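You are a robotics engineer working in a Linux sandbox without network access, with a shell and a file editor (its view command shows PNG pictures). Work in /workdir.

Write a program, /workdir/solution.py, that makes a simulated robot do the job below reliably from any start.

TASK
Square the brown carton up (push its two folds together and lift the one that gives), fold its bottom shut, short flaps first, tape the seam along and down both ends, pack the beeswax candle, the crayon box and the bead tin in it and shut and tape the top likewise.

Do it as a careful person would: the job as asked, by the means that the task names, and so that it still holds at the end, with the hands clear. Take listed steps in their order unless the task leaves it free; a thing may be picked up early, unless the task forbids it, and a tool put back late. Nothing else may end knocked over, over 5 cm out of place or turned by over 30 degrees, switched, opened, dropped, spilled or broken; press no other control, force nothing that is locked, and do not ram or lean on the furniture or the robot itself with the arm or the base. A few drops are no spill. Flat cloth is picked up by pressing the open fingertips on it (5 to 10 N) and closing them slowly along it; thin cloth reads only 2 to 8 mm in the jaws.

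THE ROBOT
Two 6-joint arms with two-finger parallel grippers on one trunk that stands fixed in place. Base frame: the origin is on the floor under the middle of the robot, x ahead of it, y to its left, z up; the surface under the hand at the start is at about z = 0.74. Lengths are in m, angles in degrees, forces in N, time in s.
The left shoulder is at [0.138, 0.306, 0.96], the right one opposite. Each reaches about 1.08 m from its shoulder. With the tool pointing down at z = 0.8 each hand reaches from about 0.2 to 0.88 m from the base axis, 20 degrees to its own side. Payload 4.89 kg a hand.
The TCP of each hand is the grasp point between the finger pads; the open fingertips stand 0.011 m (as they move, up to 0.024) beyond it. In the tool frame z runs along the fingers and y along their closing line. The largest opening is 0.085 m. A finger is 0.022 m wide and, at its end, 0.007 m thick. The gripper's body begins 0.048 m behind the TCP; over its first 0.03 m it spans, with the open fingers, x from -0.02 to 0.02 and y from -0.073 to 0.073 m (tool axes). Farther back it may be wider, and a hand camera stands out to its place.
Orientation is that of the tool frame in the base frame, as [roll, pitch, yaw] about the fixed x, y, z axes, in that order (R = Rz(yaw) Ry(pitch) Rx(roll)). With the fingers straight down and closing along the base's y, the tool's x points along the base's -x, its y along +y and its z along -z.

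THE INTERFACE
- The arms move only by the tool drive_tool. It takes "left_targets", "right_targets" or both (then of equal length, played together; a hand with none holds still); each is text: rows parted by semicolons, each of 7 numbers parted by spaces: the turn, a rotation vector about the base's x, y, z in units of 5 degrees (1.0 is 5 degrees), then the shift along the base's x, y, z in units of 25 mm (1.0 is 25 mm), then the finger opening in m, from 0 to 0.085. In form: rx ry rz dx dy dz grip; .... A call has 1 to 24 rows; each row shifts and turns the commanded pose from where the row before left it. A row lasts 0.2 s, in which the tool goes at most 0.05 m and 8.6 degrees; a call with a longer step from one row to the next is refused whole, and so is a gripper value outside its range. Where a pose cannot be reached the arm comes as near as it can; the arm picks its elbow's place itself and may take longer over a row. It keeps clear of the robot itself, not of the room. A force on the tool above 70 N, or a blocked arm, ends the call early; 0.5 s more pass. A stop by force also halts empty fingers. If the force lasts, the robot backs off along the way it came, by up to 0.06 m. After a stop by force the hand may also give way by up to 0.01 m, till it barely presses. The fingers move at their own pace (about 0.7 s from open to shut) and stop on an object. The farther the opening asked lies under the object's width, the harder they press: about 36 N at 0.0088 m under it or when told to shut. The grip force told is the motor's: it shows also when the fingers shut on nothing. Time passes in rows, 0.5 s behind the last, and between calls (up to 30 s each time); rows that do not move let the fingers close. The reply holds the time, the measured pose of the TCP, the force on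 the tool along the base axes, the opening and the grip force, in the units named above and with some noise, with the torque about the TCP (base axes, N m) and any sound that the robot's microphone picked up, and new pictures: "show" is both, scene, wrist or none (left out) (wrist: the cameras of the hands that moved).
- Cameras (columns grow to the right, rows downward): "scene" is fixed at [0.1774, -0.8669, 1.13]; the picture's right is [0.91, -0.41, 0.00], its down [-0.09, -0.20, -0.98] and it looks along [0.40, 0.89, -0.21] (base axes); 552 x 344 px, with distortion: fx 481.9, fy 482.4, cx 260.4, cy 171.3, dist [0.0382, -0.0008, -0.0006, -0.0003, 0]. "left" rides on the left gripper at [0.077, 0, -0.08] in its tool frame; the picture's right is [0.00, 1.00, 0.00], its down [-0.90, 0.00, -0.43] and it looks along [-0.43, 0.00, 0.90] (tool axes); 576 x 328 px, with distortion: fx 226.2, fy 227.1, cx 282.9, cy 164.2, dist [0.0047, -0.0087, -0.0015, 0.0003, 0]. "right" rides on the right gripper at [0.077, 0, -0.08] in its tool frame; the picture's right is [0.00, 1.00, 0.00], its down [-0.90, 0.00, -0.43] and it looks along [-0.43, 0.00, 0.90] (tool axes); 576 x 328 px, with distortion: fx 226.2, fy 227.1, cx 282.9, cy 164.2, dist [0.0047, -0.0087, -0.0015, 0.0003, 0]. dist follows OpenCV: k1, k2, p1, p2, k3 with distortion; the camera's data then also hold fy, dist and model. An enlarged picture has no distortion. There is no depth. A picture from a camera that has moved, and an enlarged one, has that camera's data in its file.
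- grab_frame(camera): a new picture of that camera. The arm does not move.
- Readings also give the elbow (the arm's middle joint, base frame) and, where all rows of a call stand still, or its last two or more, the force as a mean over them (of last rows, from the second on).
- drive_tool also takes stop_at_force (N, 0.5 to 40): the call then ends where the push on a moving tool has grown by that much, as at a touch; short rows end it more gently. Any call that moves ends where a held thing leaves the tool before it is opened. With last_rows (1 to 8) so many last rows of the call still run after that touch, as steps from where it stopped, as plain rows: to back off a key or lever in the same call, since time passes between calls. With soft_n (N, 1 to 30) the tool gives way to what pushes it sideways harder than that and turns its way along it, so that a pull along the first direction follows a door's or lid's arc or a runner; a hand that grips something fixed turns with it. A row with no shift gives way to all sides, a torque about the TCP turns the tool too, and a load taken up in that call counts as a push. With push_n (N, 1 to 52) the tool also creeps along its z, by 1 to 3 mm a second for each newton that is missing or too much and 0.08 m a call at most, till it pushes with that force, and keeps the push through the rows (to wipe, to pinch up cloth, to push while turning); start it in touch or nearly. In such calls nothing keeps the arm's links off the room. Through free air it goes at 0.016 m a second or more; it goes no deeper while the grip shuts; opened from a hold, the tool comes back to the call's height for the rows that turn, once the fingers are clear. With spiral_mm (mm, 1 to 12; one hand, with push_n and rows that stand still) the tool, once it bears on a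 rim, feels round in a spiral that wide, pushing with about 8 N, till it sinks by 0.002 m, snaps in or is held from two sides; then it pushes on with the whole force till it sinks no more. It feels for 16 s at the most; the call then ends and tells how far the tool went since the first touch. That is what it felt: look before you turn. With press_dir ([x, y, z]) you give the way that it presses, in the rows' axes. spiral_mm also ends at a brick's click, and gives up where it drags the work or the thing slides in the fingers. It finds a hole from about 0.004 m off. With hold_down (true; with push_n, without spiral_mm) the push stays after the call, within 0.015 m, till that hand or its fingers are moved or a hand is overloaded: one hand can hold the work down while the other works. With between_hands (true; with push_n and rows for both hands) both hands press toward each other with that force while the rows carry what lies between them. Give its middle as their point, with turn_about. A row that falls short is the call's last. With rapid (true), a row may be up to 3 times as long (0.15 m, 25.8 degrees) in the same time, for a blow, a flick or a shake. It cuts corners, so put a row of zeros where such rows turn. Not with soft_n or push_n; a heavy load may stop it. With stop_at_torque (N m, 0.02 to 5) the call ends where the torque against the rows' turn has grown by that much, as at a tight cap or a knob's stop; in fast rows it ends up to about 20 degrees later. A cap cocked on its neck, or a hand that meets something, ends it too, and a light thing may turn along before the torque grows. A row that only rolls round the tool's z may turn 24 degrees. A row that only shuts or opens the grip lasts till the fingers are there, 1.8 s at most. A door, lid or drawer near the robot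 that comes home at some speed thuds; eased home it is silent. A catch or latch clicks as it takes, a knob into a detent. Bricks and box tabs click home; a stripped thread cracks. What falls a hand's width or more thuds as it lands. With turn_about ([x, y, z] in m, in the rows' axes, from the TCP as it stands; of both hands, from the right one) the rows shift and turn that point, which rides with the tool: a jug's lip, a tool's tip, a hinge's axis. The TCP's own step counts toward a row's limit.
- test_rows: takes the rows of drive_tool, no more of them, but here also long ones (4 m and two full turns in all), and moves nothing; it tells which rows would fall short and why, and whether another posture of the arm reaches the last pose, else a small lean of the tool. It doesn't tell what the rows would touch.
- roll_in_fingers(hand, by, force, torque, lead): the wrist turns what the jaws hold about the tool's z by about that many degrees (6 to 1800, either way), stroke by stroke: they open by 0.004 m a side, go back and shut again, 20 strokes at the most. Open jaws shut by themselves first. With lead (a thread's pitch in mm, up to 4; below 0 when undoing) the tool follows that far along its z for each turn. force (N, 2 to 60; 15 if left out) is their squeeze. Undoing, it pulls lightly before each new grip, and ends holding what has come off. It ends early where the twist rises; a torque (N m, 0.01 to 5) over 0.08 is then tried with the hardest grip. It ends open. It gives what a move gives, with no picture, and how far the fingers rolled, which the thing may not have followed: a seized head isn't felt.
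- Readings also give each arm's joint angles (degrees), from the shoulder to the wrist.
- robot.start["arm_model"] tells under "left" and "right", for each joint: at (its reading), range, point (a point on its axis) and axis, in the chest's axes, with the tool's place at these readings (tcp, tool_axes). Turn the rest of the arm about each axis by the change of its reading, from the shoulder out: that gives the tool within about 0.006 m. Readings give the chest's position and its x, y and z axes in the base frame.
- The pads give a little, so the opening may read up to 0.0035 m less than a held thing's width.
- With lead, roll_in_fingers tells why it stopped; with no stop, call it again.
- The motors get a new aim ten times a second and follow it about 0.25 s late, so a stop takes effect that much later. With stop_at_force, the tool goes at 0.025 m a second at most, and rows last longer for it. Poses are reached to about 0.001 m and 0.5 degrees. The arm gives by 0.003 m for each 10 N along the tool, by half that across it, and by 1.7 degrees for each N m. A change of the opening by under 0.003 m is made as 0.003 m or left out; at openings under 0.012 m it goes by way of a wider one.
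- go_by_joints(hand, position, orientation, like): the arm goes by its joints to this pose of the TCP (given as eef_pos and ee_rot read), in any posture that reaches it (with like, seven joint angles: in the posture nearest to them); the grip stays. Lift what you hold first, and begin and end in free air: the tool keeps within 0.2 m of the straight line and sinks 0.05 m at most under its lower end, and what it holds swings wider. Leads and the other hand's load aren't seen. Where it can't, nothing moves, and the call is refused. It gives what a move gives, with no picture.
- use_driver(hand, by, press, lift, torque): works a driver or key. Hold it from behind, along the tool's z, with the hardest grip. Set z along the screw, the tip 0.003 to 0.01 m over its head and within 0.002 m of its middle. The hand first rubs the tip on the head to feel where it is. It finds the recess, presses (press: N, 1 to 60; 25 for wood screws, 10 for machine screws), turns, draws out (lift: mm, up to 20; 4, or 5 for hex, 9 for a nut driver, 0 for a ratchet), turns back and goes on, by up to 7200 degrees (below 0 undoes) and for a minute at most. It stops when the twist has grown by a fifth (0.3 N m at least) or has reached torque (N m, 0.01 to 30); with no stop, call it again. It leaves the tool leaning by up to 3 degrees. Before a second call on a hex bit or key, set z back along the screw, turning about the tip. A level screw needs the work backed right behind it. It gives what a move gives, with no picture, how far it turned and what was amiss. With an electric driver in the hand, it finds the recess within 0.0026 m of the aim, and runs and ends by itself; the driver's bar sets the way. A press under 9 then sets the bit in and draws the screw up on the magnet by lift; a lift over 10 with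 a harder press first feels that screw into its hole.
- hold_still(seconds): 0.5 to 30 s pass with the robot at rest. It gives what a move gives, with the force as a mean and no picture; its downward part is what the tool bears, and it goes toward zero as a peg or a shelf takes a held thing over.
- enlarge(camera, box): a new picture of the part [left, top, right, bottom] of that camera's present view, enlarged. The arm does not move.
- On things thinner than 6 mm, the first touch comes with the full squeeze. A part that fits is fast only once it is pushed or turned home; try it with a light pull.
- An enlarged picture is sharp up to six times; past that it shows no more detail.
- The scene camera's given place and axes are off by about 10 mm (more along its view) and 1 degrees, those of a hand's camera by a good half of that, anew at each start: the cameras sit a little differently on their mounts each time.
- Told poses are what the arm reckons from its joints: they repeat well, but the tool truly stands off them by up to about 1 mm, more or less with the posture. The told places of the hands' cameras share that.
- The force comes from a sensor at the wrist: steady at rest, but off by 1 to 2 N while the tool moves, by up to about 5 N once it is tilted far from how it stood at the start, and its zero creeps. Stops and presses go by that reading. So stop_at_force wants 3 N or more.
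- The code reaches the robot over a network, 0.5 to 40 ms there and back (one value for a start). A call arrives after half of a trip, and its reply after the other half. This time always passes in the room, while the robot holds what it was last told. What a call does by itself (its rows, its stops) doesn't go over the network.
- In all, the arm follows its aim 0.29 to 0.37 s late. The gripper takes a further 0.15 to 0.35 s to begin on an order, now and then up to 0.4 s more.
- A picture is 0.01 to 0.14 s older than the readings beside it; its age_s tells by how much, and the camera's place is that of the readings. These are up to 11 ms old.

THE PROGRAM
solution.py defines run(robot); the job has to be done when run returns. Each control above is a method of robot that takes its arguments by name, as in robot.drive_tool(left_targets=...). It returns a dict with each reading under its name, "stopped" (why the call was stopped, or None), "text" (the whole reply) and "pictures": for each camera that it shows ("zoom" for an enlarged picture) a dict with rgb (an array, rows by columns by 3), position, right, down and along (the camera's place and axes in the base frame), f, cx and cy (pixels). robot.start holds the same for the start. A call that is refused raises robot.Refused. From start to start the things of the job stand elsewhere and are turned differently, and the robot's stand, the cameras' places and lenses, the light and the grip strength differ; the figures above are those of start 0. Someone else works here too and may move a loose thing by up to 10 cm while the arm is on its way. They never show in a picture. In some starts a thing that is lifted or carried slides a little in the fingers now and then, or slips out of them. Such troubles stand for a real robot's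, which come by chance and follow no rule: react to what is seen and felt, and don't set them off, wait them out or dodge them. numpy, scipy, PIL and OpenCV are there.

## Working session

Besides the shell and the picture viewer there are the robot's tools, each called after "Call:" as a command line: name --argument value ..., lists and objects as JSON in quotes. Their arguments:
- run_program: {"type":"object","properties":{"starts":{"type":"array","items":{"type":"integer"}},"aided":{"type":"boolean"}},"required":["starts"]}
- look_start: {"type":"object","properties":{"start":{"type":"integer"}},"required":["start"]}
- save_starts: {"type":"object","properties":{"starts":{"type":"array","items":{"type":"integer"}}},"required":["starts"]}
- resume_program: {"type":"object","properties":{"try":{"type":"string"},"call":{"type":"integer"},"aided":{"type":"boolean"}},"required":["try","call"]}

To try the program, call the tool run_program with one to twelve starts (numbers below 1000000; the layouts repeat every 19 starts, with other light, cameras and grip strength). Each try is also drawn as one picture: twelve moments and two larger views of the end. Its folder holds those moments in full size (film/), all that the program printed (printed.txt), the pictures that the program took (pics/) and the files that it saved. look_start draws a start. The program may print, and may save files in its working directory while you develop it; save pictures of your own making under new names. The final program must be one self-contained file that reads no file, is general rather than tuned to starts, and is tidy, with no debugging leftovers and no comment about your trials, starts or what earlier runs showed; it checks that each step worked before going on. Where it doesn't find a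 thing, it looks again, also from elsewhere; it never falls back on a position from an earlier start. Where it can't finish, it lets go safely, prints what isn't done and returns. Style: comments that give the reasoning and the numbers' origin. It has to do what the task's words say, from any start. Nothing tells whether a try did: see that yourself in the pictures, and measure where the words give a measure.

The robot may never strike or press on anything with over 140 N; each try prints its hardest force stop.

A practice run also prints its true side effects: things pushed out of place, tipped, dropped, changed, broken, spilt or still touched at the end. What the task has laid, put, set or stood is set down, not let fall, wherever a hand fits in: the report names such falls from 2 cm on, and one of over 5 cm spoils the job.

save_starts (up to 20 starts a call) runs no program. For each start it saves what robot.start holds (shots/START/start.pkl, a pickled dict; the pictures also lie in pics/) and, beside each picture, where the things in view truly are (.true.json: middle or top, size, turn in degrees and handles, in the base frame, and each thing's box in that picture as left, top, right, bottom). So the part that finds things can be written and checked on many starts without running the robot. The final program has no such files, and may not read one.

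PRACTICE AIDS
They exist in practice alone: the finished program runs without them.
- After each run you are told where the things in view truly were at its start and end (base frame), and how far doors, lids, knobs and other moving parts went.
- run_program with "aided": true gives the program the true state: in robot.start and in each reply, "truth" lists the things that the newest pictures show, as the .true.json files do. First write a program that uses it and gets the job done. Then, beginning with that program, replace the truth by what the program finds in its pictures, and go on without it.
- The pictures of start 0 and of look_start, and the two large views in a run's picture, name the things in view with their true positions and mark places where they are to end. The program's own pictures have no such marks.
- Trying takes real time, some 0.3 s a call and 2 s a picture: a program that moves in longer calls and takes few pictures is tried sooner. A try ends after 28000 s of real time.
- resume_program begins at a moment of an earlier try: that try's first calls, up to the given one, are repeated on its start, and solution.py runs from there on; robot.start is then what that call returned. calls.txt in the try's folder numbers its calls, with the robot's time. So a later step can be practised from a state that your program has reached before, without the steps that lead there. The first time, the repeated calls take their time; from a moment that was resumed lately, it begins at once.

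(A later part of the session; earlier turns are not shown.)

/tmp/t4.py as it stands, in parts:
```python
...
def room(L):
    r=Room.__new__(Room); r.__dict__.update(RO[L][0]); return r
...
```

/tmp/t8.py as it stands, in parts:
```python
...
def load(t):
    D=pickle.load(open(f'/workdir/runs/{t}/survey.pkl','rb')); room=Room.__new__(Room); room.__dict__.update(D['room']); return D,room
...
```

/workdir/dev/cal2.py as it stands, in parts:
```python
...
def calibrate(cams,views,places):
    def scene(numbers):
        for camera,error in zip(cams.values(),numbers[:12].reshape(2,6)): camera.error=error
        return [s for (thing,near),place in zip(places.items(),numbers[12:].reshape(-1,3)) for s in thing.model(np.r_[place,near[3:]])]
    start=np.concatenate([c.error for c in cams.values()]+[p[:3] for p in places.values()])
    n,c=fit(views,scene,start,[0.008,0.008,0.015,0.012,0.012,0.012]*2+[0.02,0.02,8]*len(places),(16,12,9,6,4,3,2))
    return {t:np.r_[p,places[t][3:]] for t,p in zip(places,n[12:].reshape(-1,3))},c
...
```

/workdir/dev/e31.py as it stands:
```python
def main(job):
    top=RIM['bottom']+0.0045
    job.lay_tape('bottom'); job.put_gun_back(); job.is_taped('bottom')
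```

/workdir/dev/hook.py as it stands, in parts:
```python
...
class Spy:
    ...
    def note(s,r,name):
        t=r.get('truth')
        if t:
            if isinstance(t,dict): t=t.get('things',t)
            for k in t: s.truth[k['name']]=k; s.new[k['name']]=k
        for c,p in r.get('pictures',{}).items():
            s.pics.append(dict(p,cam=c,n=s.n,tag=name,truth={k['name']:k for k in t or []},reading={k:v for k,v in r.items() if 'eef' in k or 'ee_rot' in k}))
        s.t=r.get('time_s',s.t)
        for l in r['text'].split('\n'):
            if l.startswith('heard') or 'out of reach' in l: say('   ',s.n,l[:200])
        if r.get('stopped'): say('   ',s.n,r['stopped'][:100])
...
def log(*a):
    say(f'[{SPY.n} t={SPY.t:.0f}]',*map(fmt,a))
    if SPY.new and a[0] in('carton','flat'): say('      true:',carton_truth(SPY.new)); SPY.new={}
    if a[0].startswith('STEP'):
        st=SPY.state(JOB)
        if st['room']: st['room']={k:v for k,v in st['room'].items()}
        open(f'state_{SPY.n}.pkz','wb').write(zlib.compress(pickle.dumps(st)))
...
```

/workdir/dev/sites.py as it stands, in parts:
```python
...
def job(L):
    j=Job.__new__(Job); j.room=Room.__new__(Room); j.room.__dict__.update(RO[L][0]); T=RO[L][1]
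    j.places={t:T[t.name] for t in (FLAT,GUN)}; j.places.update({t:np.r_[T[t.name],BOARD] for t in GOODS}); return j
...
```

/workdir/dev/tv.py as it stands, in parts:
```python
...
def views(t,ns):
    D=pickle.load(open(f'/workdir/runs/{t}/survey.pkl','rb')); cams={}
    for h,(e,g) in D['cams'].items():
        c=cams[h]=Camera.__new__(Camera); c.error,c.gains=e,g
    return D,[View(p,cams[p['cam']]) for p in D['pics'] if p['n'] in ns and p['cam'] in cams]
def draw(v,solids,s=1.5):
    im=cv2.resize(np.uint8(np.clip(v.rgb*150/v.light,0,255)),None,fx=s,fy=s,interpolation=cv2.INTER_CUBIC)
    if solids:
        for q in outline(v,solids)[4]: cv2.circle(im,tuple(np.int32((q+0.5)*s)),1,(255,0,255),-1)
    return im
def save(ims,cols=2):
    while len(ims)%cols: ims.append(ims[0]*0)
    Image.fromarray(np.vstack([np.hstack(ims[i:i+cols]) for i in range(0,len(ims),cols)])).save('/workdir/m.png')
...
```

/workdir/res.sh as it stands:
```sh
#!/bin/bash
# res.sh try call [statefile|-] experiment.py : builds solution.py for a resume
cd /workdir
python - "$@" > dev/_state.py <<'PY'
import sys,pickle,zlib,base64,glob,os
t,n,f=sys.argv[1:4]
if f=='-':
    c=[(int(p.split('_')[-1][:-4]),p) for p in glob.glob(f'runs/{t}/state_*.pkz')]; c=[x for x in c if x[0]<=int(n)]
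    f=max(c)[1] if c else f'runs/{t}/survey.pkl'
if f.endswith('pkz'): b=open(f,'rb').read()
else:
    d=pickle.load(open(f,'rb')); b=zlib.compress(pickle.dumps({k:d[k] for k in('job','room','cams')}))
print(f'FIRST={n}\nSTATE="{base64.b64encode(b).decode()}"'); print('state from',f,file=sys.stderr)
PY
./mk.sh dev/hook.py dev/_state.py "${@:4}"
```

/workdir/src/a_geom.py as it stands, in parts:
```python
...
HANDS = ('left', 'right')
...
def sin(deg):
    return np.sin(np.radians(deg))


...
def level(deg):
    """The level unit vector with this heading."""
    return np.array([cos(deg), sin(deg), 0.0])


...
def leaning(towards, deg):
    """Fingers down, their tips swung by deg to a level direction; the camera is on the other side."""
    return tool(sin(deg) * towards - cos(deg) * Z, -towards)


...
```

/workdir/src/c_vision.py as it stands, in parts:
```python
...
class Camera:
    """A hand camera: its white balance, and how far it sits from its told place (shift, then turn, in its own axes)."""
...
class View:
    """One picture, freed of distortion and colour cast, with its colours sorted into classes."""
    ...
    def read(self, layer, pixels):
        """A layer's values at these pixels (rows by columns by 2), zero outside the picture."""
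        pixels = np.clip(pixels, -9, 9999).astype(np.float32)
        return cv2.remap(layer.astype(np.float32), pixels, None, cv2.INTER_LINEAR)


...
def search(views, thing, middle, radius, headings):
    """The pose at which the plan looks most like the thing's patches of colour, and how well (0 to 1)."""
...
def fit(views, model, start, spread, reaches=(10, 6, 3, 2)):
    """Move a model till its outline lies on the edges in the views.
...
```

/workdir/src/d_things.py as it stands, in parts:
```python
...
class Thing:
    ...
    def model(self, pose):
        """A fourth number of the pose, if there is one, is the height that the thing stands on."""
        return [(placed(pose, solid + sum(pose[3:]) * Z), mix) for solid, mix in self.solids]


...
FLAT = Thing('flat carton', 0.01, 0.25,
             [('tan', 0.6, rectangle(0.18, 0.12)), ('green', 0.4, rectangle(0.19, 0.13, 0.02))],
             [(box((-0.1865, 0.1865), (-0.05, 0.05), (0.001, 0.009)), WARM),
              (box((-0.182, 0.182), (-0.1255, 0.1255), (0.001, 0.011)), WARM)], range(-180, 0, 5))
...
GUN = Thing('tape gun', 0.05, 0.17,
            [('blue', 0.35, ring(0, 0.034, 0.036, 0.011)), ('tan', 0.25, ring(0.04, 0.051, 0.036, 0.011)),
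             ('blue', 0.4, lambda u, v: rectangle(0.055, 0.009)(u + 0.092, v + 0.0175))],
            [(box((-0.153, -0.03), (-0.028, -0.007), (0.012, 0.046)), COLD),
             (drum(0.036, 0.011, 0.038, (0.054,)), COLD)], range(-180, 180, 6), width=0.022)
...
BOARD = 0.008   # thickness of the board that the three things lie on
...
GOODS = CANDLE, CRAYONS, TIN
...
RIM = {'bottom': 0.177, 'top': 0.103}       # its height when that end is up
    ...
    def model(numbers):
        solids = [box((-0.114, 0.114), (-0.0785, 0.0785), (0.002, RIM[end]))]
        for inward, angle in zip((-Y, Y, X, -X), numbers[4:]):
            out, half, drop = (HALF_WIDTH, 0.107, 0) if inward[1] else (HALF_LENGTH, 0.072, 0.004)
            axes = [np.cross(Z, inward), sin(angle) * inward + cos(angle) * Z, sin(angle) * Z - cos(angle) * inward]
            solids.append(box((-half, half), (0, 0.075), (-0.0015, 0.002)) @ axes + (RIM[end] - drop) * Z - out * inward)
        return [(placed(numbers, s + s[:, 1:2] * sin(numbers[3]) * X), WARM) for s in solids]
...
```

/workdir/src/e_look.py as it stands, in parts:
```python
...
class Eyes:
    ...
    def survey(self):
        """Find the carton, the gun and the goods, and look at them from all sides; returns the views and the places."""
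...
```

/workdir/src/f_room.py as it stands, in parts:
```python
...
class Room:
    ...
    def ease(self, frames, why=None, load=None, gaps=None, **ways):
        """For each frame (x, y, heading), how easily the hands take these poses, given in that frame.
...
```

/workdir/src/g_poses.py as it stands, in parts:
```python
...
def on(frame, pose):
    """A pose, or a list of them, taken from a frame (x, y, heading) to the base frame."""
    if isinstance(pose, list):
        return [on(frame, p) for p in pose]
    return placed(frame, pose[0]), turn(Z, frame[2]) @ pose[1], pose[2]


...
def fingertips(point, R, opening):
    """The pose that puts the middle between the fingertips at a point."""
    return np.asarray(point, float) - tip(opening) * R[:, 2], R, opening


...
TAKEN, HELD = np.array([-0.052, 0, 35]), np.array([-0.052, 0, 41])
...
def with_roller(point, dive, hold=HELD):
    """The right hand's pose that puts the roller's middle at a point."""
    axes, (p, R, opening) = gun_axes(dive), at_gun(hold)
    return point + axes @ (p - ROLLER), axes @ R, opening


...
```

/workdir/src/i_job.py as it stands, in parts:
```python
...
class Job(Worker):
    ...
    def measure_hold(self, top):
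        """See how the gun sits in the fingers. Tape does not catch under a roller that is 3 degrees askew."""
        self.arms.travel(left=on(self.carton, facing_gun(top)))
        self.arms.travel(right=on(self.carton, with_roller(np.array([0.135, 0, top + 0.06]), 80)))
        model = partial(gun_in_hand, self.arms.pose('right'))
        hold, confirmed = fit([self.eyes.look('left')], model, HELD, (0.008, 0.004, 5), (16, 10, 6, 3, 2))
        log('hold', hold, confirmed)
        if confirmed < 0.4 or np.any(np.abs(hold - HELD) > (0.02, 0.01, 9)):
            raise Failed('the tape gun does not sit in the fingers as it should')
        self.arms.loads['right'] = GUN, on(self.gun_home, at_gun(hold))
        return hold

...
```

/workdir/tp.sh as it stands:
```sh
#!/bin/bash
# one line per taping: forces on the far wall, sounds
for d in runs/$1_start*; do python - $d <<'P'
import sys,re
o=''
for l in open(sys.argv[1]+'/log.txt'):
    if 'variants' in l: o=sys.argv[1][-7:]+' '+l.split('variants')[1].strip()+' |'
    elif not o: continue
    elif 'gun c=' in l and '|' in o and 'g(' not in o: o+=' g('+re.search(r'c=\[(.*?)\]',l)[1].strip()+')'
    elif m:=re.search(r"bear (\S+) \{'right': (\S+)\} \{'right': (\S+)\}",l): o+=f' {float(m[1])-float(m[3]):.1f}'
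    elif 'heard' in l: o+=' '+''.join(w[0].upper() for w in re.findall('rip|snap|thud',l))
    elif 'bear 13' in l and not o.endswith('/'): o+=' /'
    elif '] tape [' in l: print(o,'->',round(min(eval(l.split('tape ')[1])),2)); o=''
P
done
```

```bash
cd /workdir && cat > /tmp/t22.py <<'E2' && python /tmp/t22.py
import sys; sys.path.insert(0,'/workdir/dev')
from sites import *
import glob
for s in (46,44):
  D=pickle.load(open(f'/workdir/runs/049_start{s}/survey.pkl','rb')); j=job(0); j.room.__dict__.update(D['room'])
  for dive in (70,80,90):
    o=[]
    for lean,h,az in ((60,.11,0),(60,.09,0),(68,.11,0),(60,.11,-12),(64,.10,-12)):
        e=min(j.room.ease(D['job']['site'],left=[fingertips([-0.08,-0.2*sin(az),rim+.0045+h],leaning(level(az),lean),0.085)],right=[with_roller(np.array([0.135, 0, rim + 0.064]), dive)])[0] for rim in RIM.values()); o.append(f'{e:.1f}')
    print(s,dive,*o)
E2
```

```text
46 70 2.2 2.2 2.1 2.2 2.2
46 80 -0.2 0.3 -0.2 1.9 2.1
46 90 -3.6 -3.3 -3.9 -0.3 -0.3
44 70 1.9 1.9 2.0 0.6 0.5
44 80 1.9 1.9 2.0 0.6 0.5
44 90 1.9 1.9 2.0 0.6 0.5
```

```bash
cd /workdir && sed -i 's/top + 0.06\]), 80)))/top + 0.06]), 72)))/' src/i_job.py && ./res.sh 049_start42 75 - dev/e31.py && grep -c '72)))' solution.py
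```

```text
1state from runs/049_start42/state_75.pkz
```

Call:
resume_program --try "049_start42" --call 75 --aided true

```text
start 42: the program ran to its end; ended at 265 s after 67 calls; force stops 0; side effects: none; picture: runs/052_start42/film.png
truly, at the start (base frame, m): brown carton middle [0.709, 0.089, 0.742], turned -104.0 degrees; beeswax candle middle [0.56, 0.315, 0.765], turned -50.0 degrees; brown carton inside top [0.666, 0.1, 0.818], turned -104.0 degrees; crayon box middle [0.627, 0.371, 0.763], turned -50.0 degrees; bead tin middle [0.695, 0.428, 0.763], turned -50.0 degrees; red project board middle [0.627, 0.371, 0.744], turned -50.0 degrees; brown carton back bottom flap middle [0.585, -0.034, 0.751], turned to 0.0 degrees (shut 90.0, open 0.0); brown carton back wall middle [0.671, -0.056, 0.751], turned to 178.0 degrees (shut 90.0, open 0.0); brown carton front bottom flap middle [0.623, 0.111, 0.742], turned to 0.0 degrees (shut 90.0, open 0.0); brown carton left bottom flap middle [0.635, 0.144, 0.748], turned to 0.0 degrees (shut 90.0, open 0.0); brown carton left wall middle [0.717, 0.123, 0.748], turned to 2.0 degrees (shut 90.0, open 0.0); brown carton back top flap middle [0.758, -0.079, 0.751], turned to 0.0 degrees (shut 90.0, open 0.0); brown carton front top flap middle [0.795, 0.067, 0.742], turned to 0.0 degrees (shut 90.0, open 0.0); brown carton left top flap middle [0.8, 0.102, 0.748], turned to 0.0 degrees (shut 90.0, open 0.0); blue tape gun middle [0.677, -0.279, 0.769], turned 0.0 degrees
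truly, at the end (base frame, m): brown carton middle [0.635, 0.122, 0.866], turned -178.0 degrees; beeswax candle middle [0.56, 0.315, 0.765], turned -50.0 degrees; brown carton inside top [0.638, 0.046, 0.911], turned -178.0 degrees; crayon box middle [0.627, 0.371, 0.763], turned -50.0 degrees; bead tin middle [0.695, 0.428, 0.763], turned -50.0 degrees; brown carton left bottom flap middle [0.708, 0.05, 0.913], turned to 90.0 degrees (shut 90.0, open 0.0); brown carton left wall middle [0.746, 0.05, 0.866], turned to 87.4 degrees (shut 90.0, open 0.0); brown carton front bottom flap middle [0.636, 0.084, 0.917], turned to 90.3 degrees (shut 90.0, open 0.0); brown carton back bottom flap middle [0.633, 0.007, 0.917], turned to 90.0 degrees (shut 90.0, open 0.0); brown carton back wall middle [0.634, -0.031, 0.866], turned to 92.6 degrees (shut 90.0, open 0.0); brown carton left top flap middle [0.746, 0.05, 0.782], turned to 0.0 degrees (shut 90.0, open 0.0); leaflet middle [0.995, 0.099, 0.873], turned -111.0 degrees; brown carton right bottom flap middle [0.561, 0.041, 0.913], turned to 90.0 degrees (shut 90.0, open 0.0); brown carton front top flap middle [0.635, 0.121, 0.778], turned to 2.1 degrees (shut 90.0, open 0.0); brown carton back top flap middle [0.634, -0.031, 0.778], turned to 0.7 degrees (shut 90.0, open 0.0); brown carton right wall middle [0.523, 0.041, 0.866], turned to 87.4 degrees (shut 90.0, open 0.0)
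truly, parts that move: brown carton back bottom flap turns from 90 (shut) to 0 (open) degrees: 0 at the start, 0 to 90.3 on the way, 90 at the end; brown carton back wall turns from 90 (shut) to 0 (open) degrees: 178 at the start, 92.3 to 178 on the way, 92.6 at the end; brown carton front bottom flap turns from 90 (shut) to 0 (open) degrees: 0 at the start, 0 to 90.3 on the way, 90.3 at the end; brown carton left bottom flap turns from 90 (shut) to 0 (open) degrees: 0 at the start, 0 to 90 on the way, 90 at the end; brown carton left wall turns from 90 (shut) to 0 (open) degrees: 2 at the start, 2 to 87.7 on the way, 87.4 at the end; brown carton back top flap turns from 90 (shut) to 0 (open) degrees: 0 at the start, 0 to 1.6 on the way, 0.7 at the end; brown carton front top flap turns from 90 (shut) to 0 (open) degrees: 0 at the start, 0 to 2.1 on the way, 2.1 at the end; brown carton left top flap turns from 90 (shut) to 0 (open) degrees: 0 at the start, 0 to 0 on the way, 0 at the end
```

```bash
cd /workdir && grep 'hold\|slid\|tape \[' runs/052_start42/log.txt | cut -c1-130; ./tp.sh 052; cat > /tmp/t24.py <<'E'
import sys,re,glob; sys.path.insert(0,'/workdir/dev')
from tv import *
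ims=[]
for d in sorted(glob.glob(f'/workdir/runs/{sys.argv[1]}*')):
  t=d.split('/')[-1]; ns=[int(n) for n in re.findall(r'\[(\d+) t=\d+\] hold',open(d+'/log.txt').read())]; D,V=views(t,ns)
  for v,p in zip(V,[p for p in D['pics'] if p['n'] in ns and p['cam'] in HANDS]):
    r=p['reading']; model=partial(gun_in_hand,(np.array(r['right_eef_pos']),Rotation.from_euler('xyz',r['right_ee_rot'],degrees=True).as_matrix()))
    h,c=fit([v],model,HELD,(0.008,0.004,5),(16,10,6,3,2)); print(t,p['n'],h,c); ims.append(draw(v,[s for s,_ in model(h)],2.2)[200:,450:750])
save(ims,min(6,len(ims)))
E
python /tmp/t24.py 052
```

```text
[78 t=144] hold [-0.044, -0.0042, 37.8301] 0.5326
       true hold [-0.0563 -0.0003 37.4] [0.84, 0.046, 0.981] -177.0 90
[107 t=204] slid [-0.0568, -0.0042, 37.8301]
       true hold [-0.0556 -0.0008 37.1] [0.406, 0.046, 0.967] 0.0 90
[142 t=265] tape [0.66, 0.74, 0.85, 0.91, 0.95, 0.91, 0.77, 0.8, 0.74, 1.26, 1.33, 0.75, 0.71, 0.7, 1.04, 1.22, 1.21]
start42 100 40 25 -90 | 6.3 R 4.8 R 5.5 R R 7.9 6.8 RR 4.0 7.6 6.5 RR / 7.0 RRRR 7.0 3.2 R 4.1 5.7 R 5.1 R 6.5 6.2 S -> 0.66Traceback (most recent call last):
  File "/tmp/t24.py", line 7, in <module>
    r=p['reading']; model=partial(gun_in_hand,(np.array(r['right_eef_pos']),Rotation.from_euler('xyz',r['right_ee_rot'],degrees=True).as_matrix()))
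                                                        ~^^^^^^^^^^^^^^^^^
KeyError: 'right_eef_pos'
```

View /workdir/m.png

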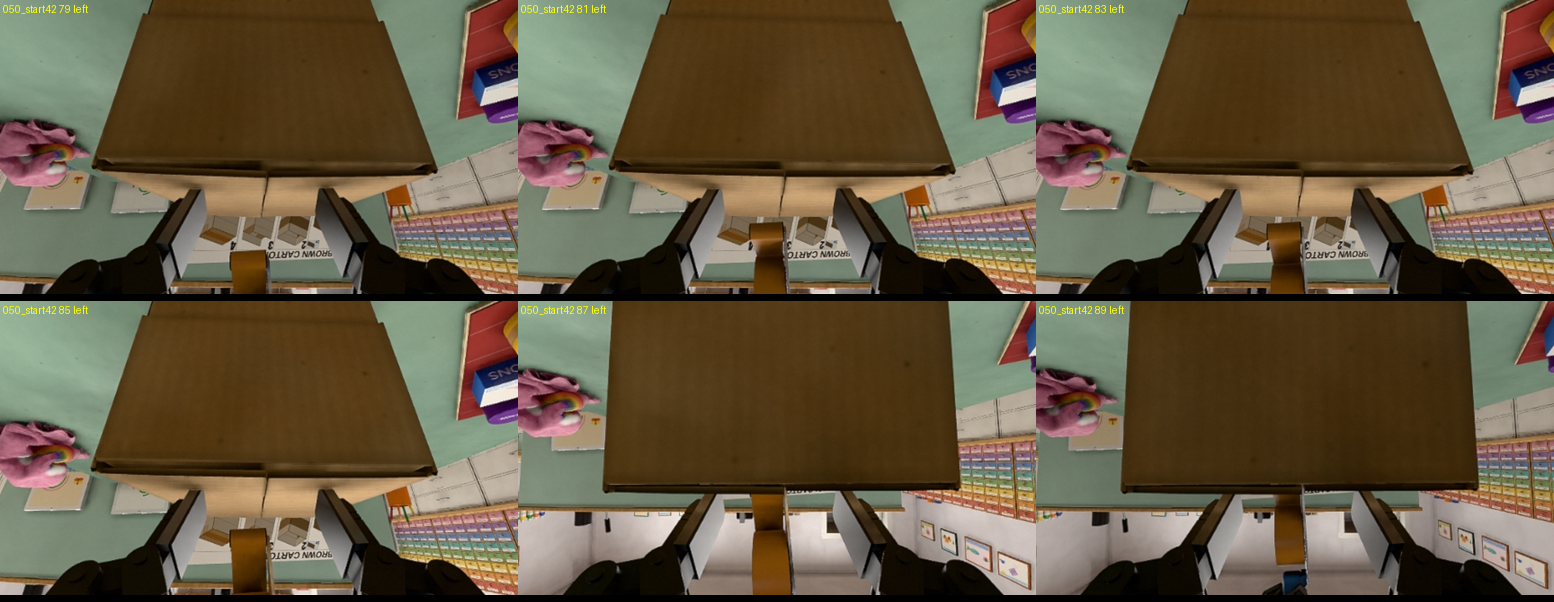

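```bash
cd /workdir && python - <<'E'
s=open('dev/hook.py').read()
s=s.replace("        t=r.get('truth')\n","        t=r.get('truth')\n        if 'left_eef_pos' in r: s.last={k:v for k,v in r.items() if 'eef' in k or 'ee_rot' in k}\n")
s=s.replace("reading={k:v for k,v in r.items() if 'eef' in k or 'ee_rot' in k}))","reading=s.last))")
open('dev/hook.py','w').write(s)
E
cat > /tmp/t25.py <<'E'
import sys,re,glob; sys.path.insert(0,'/workdir/dev')
from cal2 import *
D,V=views('052_start42',[78]); v=V[0]
st=pickle.loads(zlib.decompress(open('/workdir/runs/049_start42/state_75.pkz','rb').read()))
pose=on(st['job']['carton'],with_roller(np.array([0.135,0,RIM['bottom']+0.0045+0.06]),72))
model=partial(gun_in_hand,pose); ims=[]
D0=pickle.load(open('/workdir/runs/049_start42/survey.pkl','rb')); P=[p for p in D0['pics'] if p['cam'] in HANDS and p['n']<=14]
cams={h:Camera([p for p in P if p['cam']==h][0]) for h in HANDS}; L=open('/workdir/runs/049_start42/log.txt').read()
pl={x:np.array(eval(re.search(rf'measure {x.name} (\[.*?\])',L)[1])) for x in (FLAT,GUN,*GOODS)}
for x in GOODS: pl[x][3]=BOARD
calibrate(cams,[View(p,cams[p['cam']]) for p in P],pl); print(v.camera.error,cams['left'].error); v.camera=cams['left']
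h,c=fit([v],model,HELD,(0.008,0.004,5),(16,10,6,3,2)); print(h,c)
for q in (None,h,[-0.0563,-0.0003,37.4]): ims.append(draw(v,q is not None and [s for s,_ in model(np.array(q))],3.5)[500:,750:1200])
save(ims,3)
E
python /tmp/t25.py
```

```text
[-0.0024 -0.0025  0.0011 -0.0112 -0.0068  0.0042] [-0.0038 -0.0025  0.0017 -0.0097 -0.0018  0.0058]
[-0.0449 -0.004  38.0109] 0.5255761
```

View /workdir/m.png

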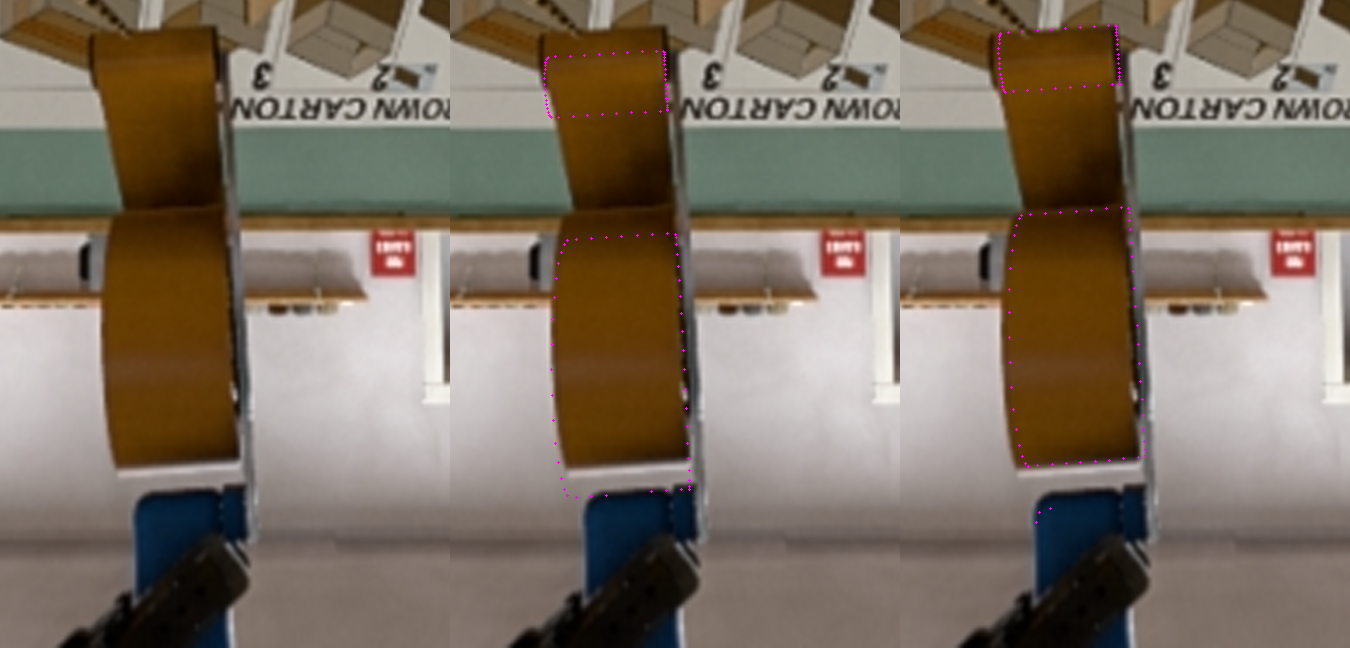

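```bash
cd /workdir && ls && cat mk.sh res.sh && wc -l src/* dev/hook.py
```

```text
__pycache__
dev
gam.py
lg.sh
m.png
m2.png
m_right.png
m_scene.png
mk.sh
mont.py
pics
res.sh
runs
shots
sm.sh
solution.py
src
start0
summ.py
tp.sh
#!/bin/bash
cd /workdir; cat src/*.py "$@" > solution.py; python -m py_compile solution.py
#!/bin/bash
# res.sh try call [statefile|-] experiment.py : builds solution.py for a resume
cd /workdir
python - "$@" > dev/_state.py <<'PY'
import sys,pickle,zlib,base64,glob,os
t,n,f=sys.argv[1:4]
if f=='-':
    c=[(int(p.split('_')[-1][:-4]),p) for p in glob.glob(f'runs/{t}/state_*.pkz')]; c=[x for x in c if x[0]<=int(n)]
    f=max(c)[1] if c else f'runs/{t}/survey.pkl'
if f.endswith('pkz'): b=open(f,'rb').read()
else:
    d=pickle.load(open(f,'rb')); b=zlib.compress(pickle.dumps({k:d[k] for k in('job','room','cams')}))
print(f'FIRST={n}\nSTATE="{base64.b64encode(b).decode()}"'); print('state from',f,file=sys.stderr)
PY
./mk.sh dev/hook.py dev/_state.py "${@:4}"
   88 src/a_geom.py
  185 src/b_arm.py
  206 src/c_vision.py
  121 src/d_things.py
  115 src/e_look.py
  101 src/f_room.py
  149 src/g_poses.py
  118 src/h_strokes.py
  611 src/i_job.py
   86 dev/hook.py
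 1780 total
```

```bash
cd /workdir && cat src/a_geom.py src/b_arm.py
```

```text
import contextlib
import itertools
import re
from functools import partial

import cv2
import numpy as np
from scipy.spatial.transform import Rotation

X, Y, Z = np.eye(3)
TABLE = 0.74            # height of the work surface, from the robot's description
HANDS = ('left', 'right')
OTHER = {'left': 'right', 'right': 'left'}


class Failed(Exception):
    """A step that could not be finished."""


class OutOfReach(Failed):
    """A hand that has fallen short of its goal."""


def unit(v):
    v = np.asarray(v, float)
    return v / np.linalg.norm(v)


def cos(deg):
    return np.cos(np.radians(deg))


def sin(deg):
    return np.sin(np.radians(deg))


def wrap(deg):
    return (deg + 180) % 360 - 180


def heading(v):
    return np.degrees(np.arctan2(v[1], v[0]))


def level(deg):
    """The level unit vector with this heading."""
    return np.array([cos(deg), sin(deg), 0.0])


def turn(axis, deg):
    return Rotation.from_rotvec(unit(axis) * np.radians(deg)).as_matrix()


def ramp(x, low, high):
    return np.clip((x - low) / (high - low), 0, 1)


def tool(z, x):
    """Tool orientation with the fingers along z and the camera's side towards x."""
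    z = unit(z)
    x = unit(x - z * (x @ z))
    return np.column_stack([x, np.cross(z, x), z])


def leaning(towards, deg):
    """Fingers down, their tips swung by deg to a level direction; the camera is on the other side."""
    return tool(sin(deg) * towards - cos(deg) * Z, -towards)


def placed(pose, points):
    """Points of a thing that stands at pose = (x, y, heading), in the base frame."""
    c, s = cos(pose[2]), sin(pose[2])
    return np.asarray(points) @ np.array([[c, s, 0], [-s, c, 0], [0, 0, 1]]) + [pose[0], pose[1], TABLE]


def all_placed(poses, points):
    """The same for many poses at once."""
    turns = Rotation.from_euler('z', poses[:, 2:], degrees=True).as_matrix()
    return np.einsum('fij,nj->fni', turns, points) + (poses * [1, 1, 0] + TABLE * Z)[:, None]


def box(xs, ys, zs):
    return np.array(list(itertools.product(xs, ys, zs)), float)


def drum(x, y, radius, zs):
    return np.array([[x + radius * cos(a), y + radius * sin(a), z] for a in range(0, 360, 10) for z in zs])


# ---------------------------------------------------------------- the arms
# Link lengths, offsets and joint ranges are those of robot.start['arm_model'].

SIDE = {'left': 1, 'right': -1}
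BASE = {hand: np.array([0.06, 0.42 * side, 0.96]) for hand, side in SIDE.items()}


def tip(opening):
    """How far the fingertips stand beyond the TCP; they swing forward as they shut."""
    return np.interp(opening, (0, 0.03, 0.05, 0.07, 0.085), (0.024, 0.0235, 0.021, 0.016, 0.011))


def posture(hand, p, R):
    """The arm at a tool pose, or at a stack of them.

    Returns how many degrees it keeps from its joints' ends, from full stretch and from a straight
    wrist (below 0: out of reach), the last joint's angle, and ten points along the arm from the wrist back.
    """
    def dot(a, b):
        return (a * b).sum(axis=-1)

    def flat_unit(angle):
        return np.stack([np.cos(angle), np.sin(angle), 0 * angle], axis=-1)

    side, x, z = -SIDE[hand], R[..., 0], R[..., 2]
    wrist = p - 0.242 * z
    w = wrist - BASE[hand]
    radius = np.hypot(w[..., 0], w[..., 1])
    pan = np.arctan2(w[..., 1], w[..., 0]) - side * np.arcsin(0.134 / np.maximum(radius, 0.134))
    out, across = flat_unit(pan), flat_unit(pan + np.pi / 2)
    link = np.cross(z, across) + 1e-9
    link /= np.linalg.norm(link, axis=-1, keepdims=True)
    r, h = dot(w - 0.1 * link, out), (w - 0.1 * link)[..., 2]
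    bend = (r * r + h * h - 0.425 ** 2 - 0.392 ** 2) / (2 * 0.425 * 0.392)
    elbow = np.arccos(np.clip(bend, -1, 1))
    shoulder = np.arctan2(r, h) - np.arctan2(0.392 * np.sin(elbow), 0.425 + 0.392 * np.cos(elbow))
    pitch = (np.degrees(shoulder + elbow - np.arctan2(-link[..., 2], dot(link, out))) + 76) % 360 - 76
    swing = np.degrees(np.arccos(np.clip(side * dot(z, across), -1, 1)))
    roll = np.degrees(np.arctan2(dot(np.cross(x, link), z), -dot(link, x)))
    elbow = np.degrees(elbow) - 100 * np.maximum(bend - 1, 0)
    spare = np.min([elbow - 10, 2 * (158 - elbow), 400 * (radius - 0.17), pitch + 60, 267 - pitch,
                    swing - 5, 175 - swing, 172 - np.abs(roll)], axis=0)
    offset, upper = side * 0.134 * across, 0.425 * (np.sin(shoulder)[..., None] * out + np.cos(shoulder)[..., None] * Z)
    forearm_end = wrist - 0.1 * link - offset
    balls = [wrist, wrist - 0.1 * link] + [forearm_end + (BASE[hand] + upper - forearm_end) * k for k in (0, 0.3, 0.6)]
    balls += [BASE[hand] + offset + upper * k for k in (1, 0.66, 0.33, 0)] + [BASE[hand] + 0 * upper]
    return spare, roll, np.stack(balls, axis=-2)


def slack(hand, p, R):
    return posture(hand, p, R)[0]


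def between(a, b, share):
    rotation = Rotation.from_matrix(b[1] @ a[1].T).as_rotvec()
    return a[0] + (b[0] - a[0]) * share, Rotation.from_rotvec(rotation * share).as_matrix() @ a[1]


def apart(a, b):
    """Distance and angle between two poses."""
    return np.linalg.norm(b[0] - a[0]), np.degrees(Rotation.from_matrix(b[1] @ a[1].T).magnitude())


def even_way(hand, a, b):
    """Rows on the straight way from a to b along which the last joint turns evenly, not through its end."""
    first, last = (posture(hand, *pose[:2])[1] for pose in (a, b))
    axis = np.cross(a[1][:, 2], b[1][:, 2])
    swing = np.degrees(np.arctan2(np.linalg.norm(axis), a[1][:, 2] @ b[1][:, 2]))
    way = [a]
    for share in np.arange(1, 13) / 12:
        p, R = a[0] + (b[0] - a[0]) * share, turn(axis + 1e-12, swing * share) @ a[1]
        way.append((p, R @ turn(Z, first + (last - first) * share - posture(hand, p, R)[1])))
    steps = np.cumsum([0] + [max(d / 0.045, angle / 8, 1e-6) for d, angle in map(apart, way, way[1:])])
    marks = np.interp(np.linspace(0, steps[-1], int(steps[-1] * 1.05) + 2)[1:-1], steps, range(13))
    return [(*between(way[int(m)], way[int(m) + 1], m % 1), b[2]) for m in marks] + [b]


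class Arms:
    """Moves the hands through goals (position, orientation, opening) given in the base frame."""

    def __init__(self, robot):
        self.robot, self.reading = robot, robot.start
        self.aim = {hand: (*self.pose(hand), 0.085) for hand in HANDS}
        self.loads = {}         # for a hand that carries something: that thing, and the pose that puts it back
        self.rips = 0           # how often tape has been heard to come off the roll

    def pose(self, hand):
        return (np.array(self.reading[hand + '_eef_pos']),
                Rotation.from_euler('xyz', self.reading[hand + '_ee_rot'], degrees=True).as_matrix())

    def force(self, hand):
        return np.array(self.reading[hand + '_ft_force'])

    def width(self, hand):
        return self.reading[hand + '_gripper_width']

    def holds(self, hand):
        return self.width(hand) > self.aim[hand][2] + 0.002

    def take_pose(self, hand):
        self.aim[hand] = (*self.pose(hand), self.aim[hand][2])

    def move(self, speed=0.045, spin=8.0, rest=0, **named):
        """Take the named hands through their goals in step, at most speed (m) and spin (degrees) a row.

        Other named arguments go to drive_tool. Returns True if the move ended at a touch. The robot also
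        stops when a hand leaves a thing that it merely pressed; then the move is taken up again.
        """
        goals = {hand: named.pop(hand) for hand in HANDS if hand in named}
        goals = {hand: g if isinstance(g, list) else [g] for hand, g in goals.items()}
        count = max(map(len, goals.values()))
        left = [{hand: g[min(k, len(g) - 1)] for hand, g in goals.items()} for k in range(count)]
        left += left[-1:] * rest
        while left:
            rows, now = [], {hand: self.aim[hand] for hand in goals}
            for k, goal in enumerate(left):
                steps = max(max(d / speed, angle / spin) for d, angle in (apart(now[h], goal[h]) for h in goals))
                steps = max(1, int(np.ceil(steps - 1e-6)))
                rows += [(k + (i == steps), {h: (*between(now[h], goal[h], i / steps), goal[h][2]) for h in goals})
                         for i in range(1, steps + 1)]
                now = goal
            rows = rows[:24]
            stopped = self.drive([row for _, row in rows], named)
            if stopped and self.loads:
                self.reading = self.robot.hold_still(seconds=0.5)       # empty fingers shut meanwhile
            for hand, (thing, _) in self.loads.items():
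                if not self.holds(hand):
                    raise Failed(f'the {thing.name} has slipped out of the fingers')
            if not stopped:
                left = left[rows[-1][0]:]
            elif 'as much as was asked' in stopped:
                return True
            elif 'left the tool' not in stopped:
                raise Failed(stopped)
            else:
                row = re.search(r'row (\d+)', stopped)
                left = left[min(rows[int(row[1]) - 1 if row else -1][0], len(left) - 1):]

    def drive(self, rows, options):
        texts = {}
        for hand in rows[0]:
            lines = []
            for row in rows:
                (p0, R0, _), (p, R, opening) = self.aim[hand], row[hand]
                step = np.r_[np.degrees(Rotation.from_matrix(R @ R0.T).as_rotvec()) / 5, (p - p0) / 0.025, opening]
                lines.append(' '.join(f'{v:.5f}' for v in step))
                self.aim[hand] = row[hand]
            texts[hand + '_targets'] = '; '.join(lines)
        self.reading = self.robot.drive_tool(**texts, **options)
        self.rips += len(re.findall(r'\brip\b', self.reading['text']))
        if self.reading['stopped']:         # a stop sets both hands' aims to where they are
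            for hand in HANDS:
                self.take_pose(hand)
            return self.reading['stopped']
        short = [hand for hand in rows[0] if hand + ' hand out of reach' in self.reading['text'] and self.off_aim(hand)]
        for hand in short:
            self.take_pose(hand)
        if short:
            raise OutOfReach(f'the {short[0]} hand does not reach its goal')

    def off_aim(self, hand):
        distance, angle = apart(self.pose(hand), self.aim[hand])
        return distance > 0.004 or angle > 1.5

    def travel(self, **goals):
        """Take the hands through free air, where they may have to turn far.

        An arm that gives way to the other one falls short, and goes on from there.
        """
        for attempts_left in (2, 1, 0):
            try:
                return self.move(**{hand: even_way(hand, self.aim[hand], goals[hand]) for hand in goals})
            except OutOfReach:
                if not attempts_left:
                    raise

    def set_opening(self, hand, opening):
        self.move(**{hand: (*self.aim[hand][:2], opening)}, rest=1)

    def rise(self, hand, height, speed=0.03):
        """Go straight up to this height over the table, or as far up as the arm reaches."""
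        p, R, opening = self.aim[hand]
        by = max(np.linspace(max(TABLE + height - p[2], 0), 0, 12), key=lambda h: min(slack(hand, p + h * Z, R), 4))
        self.move(speed, **{hand: (p + by * Z, R, opening)})
```

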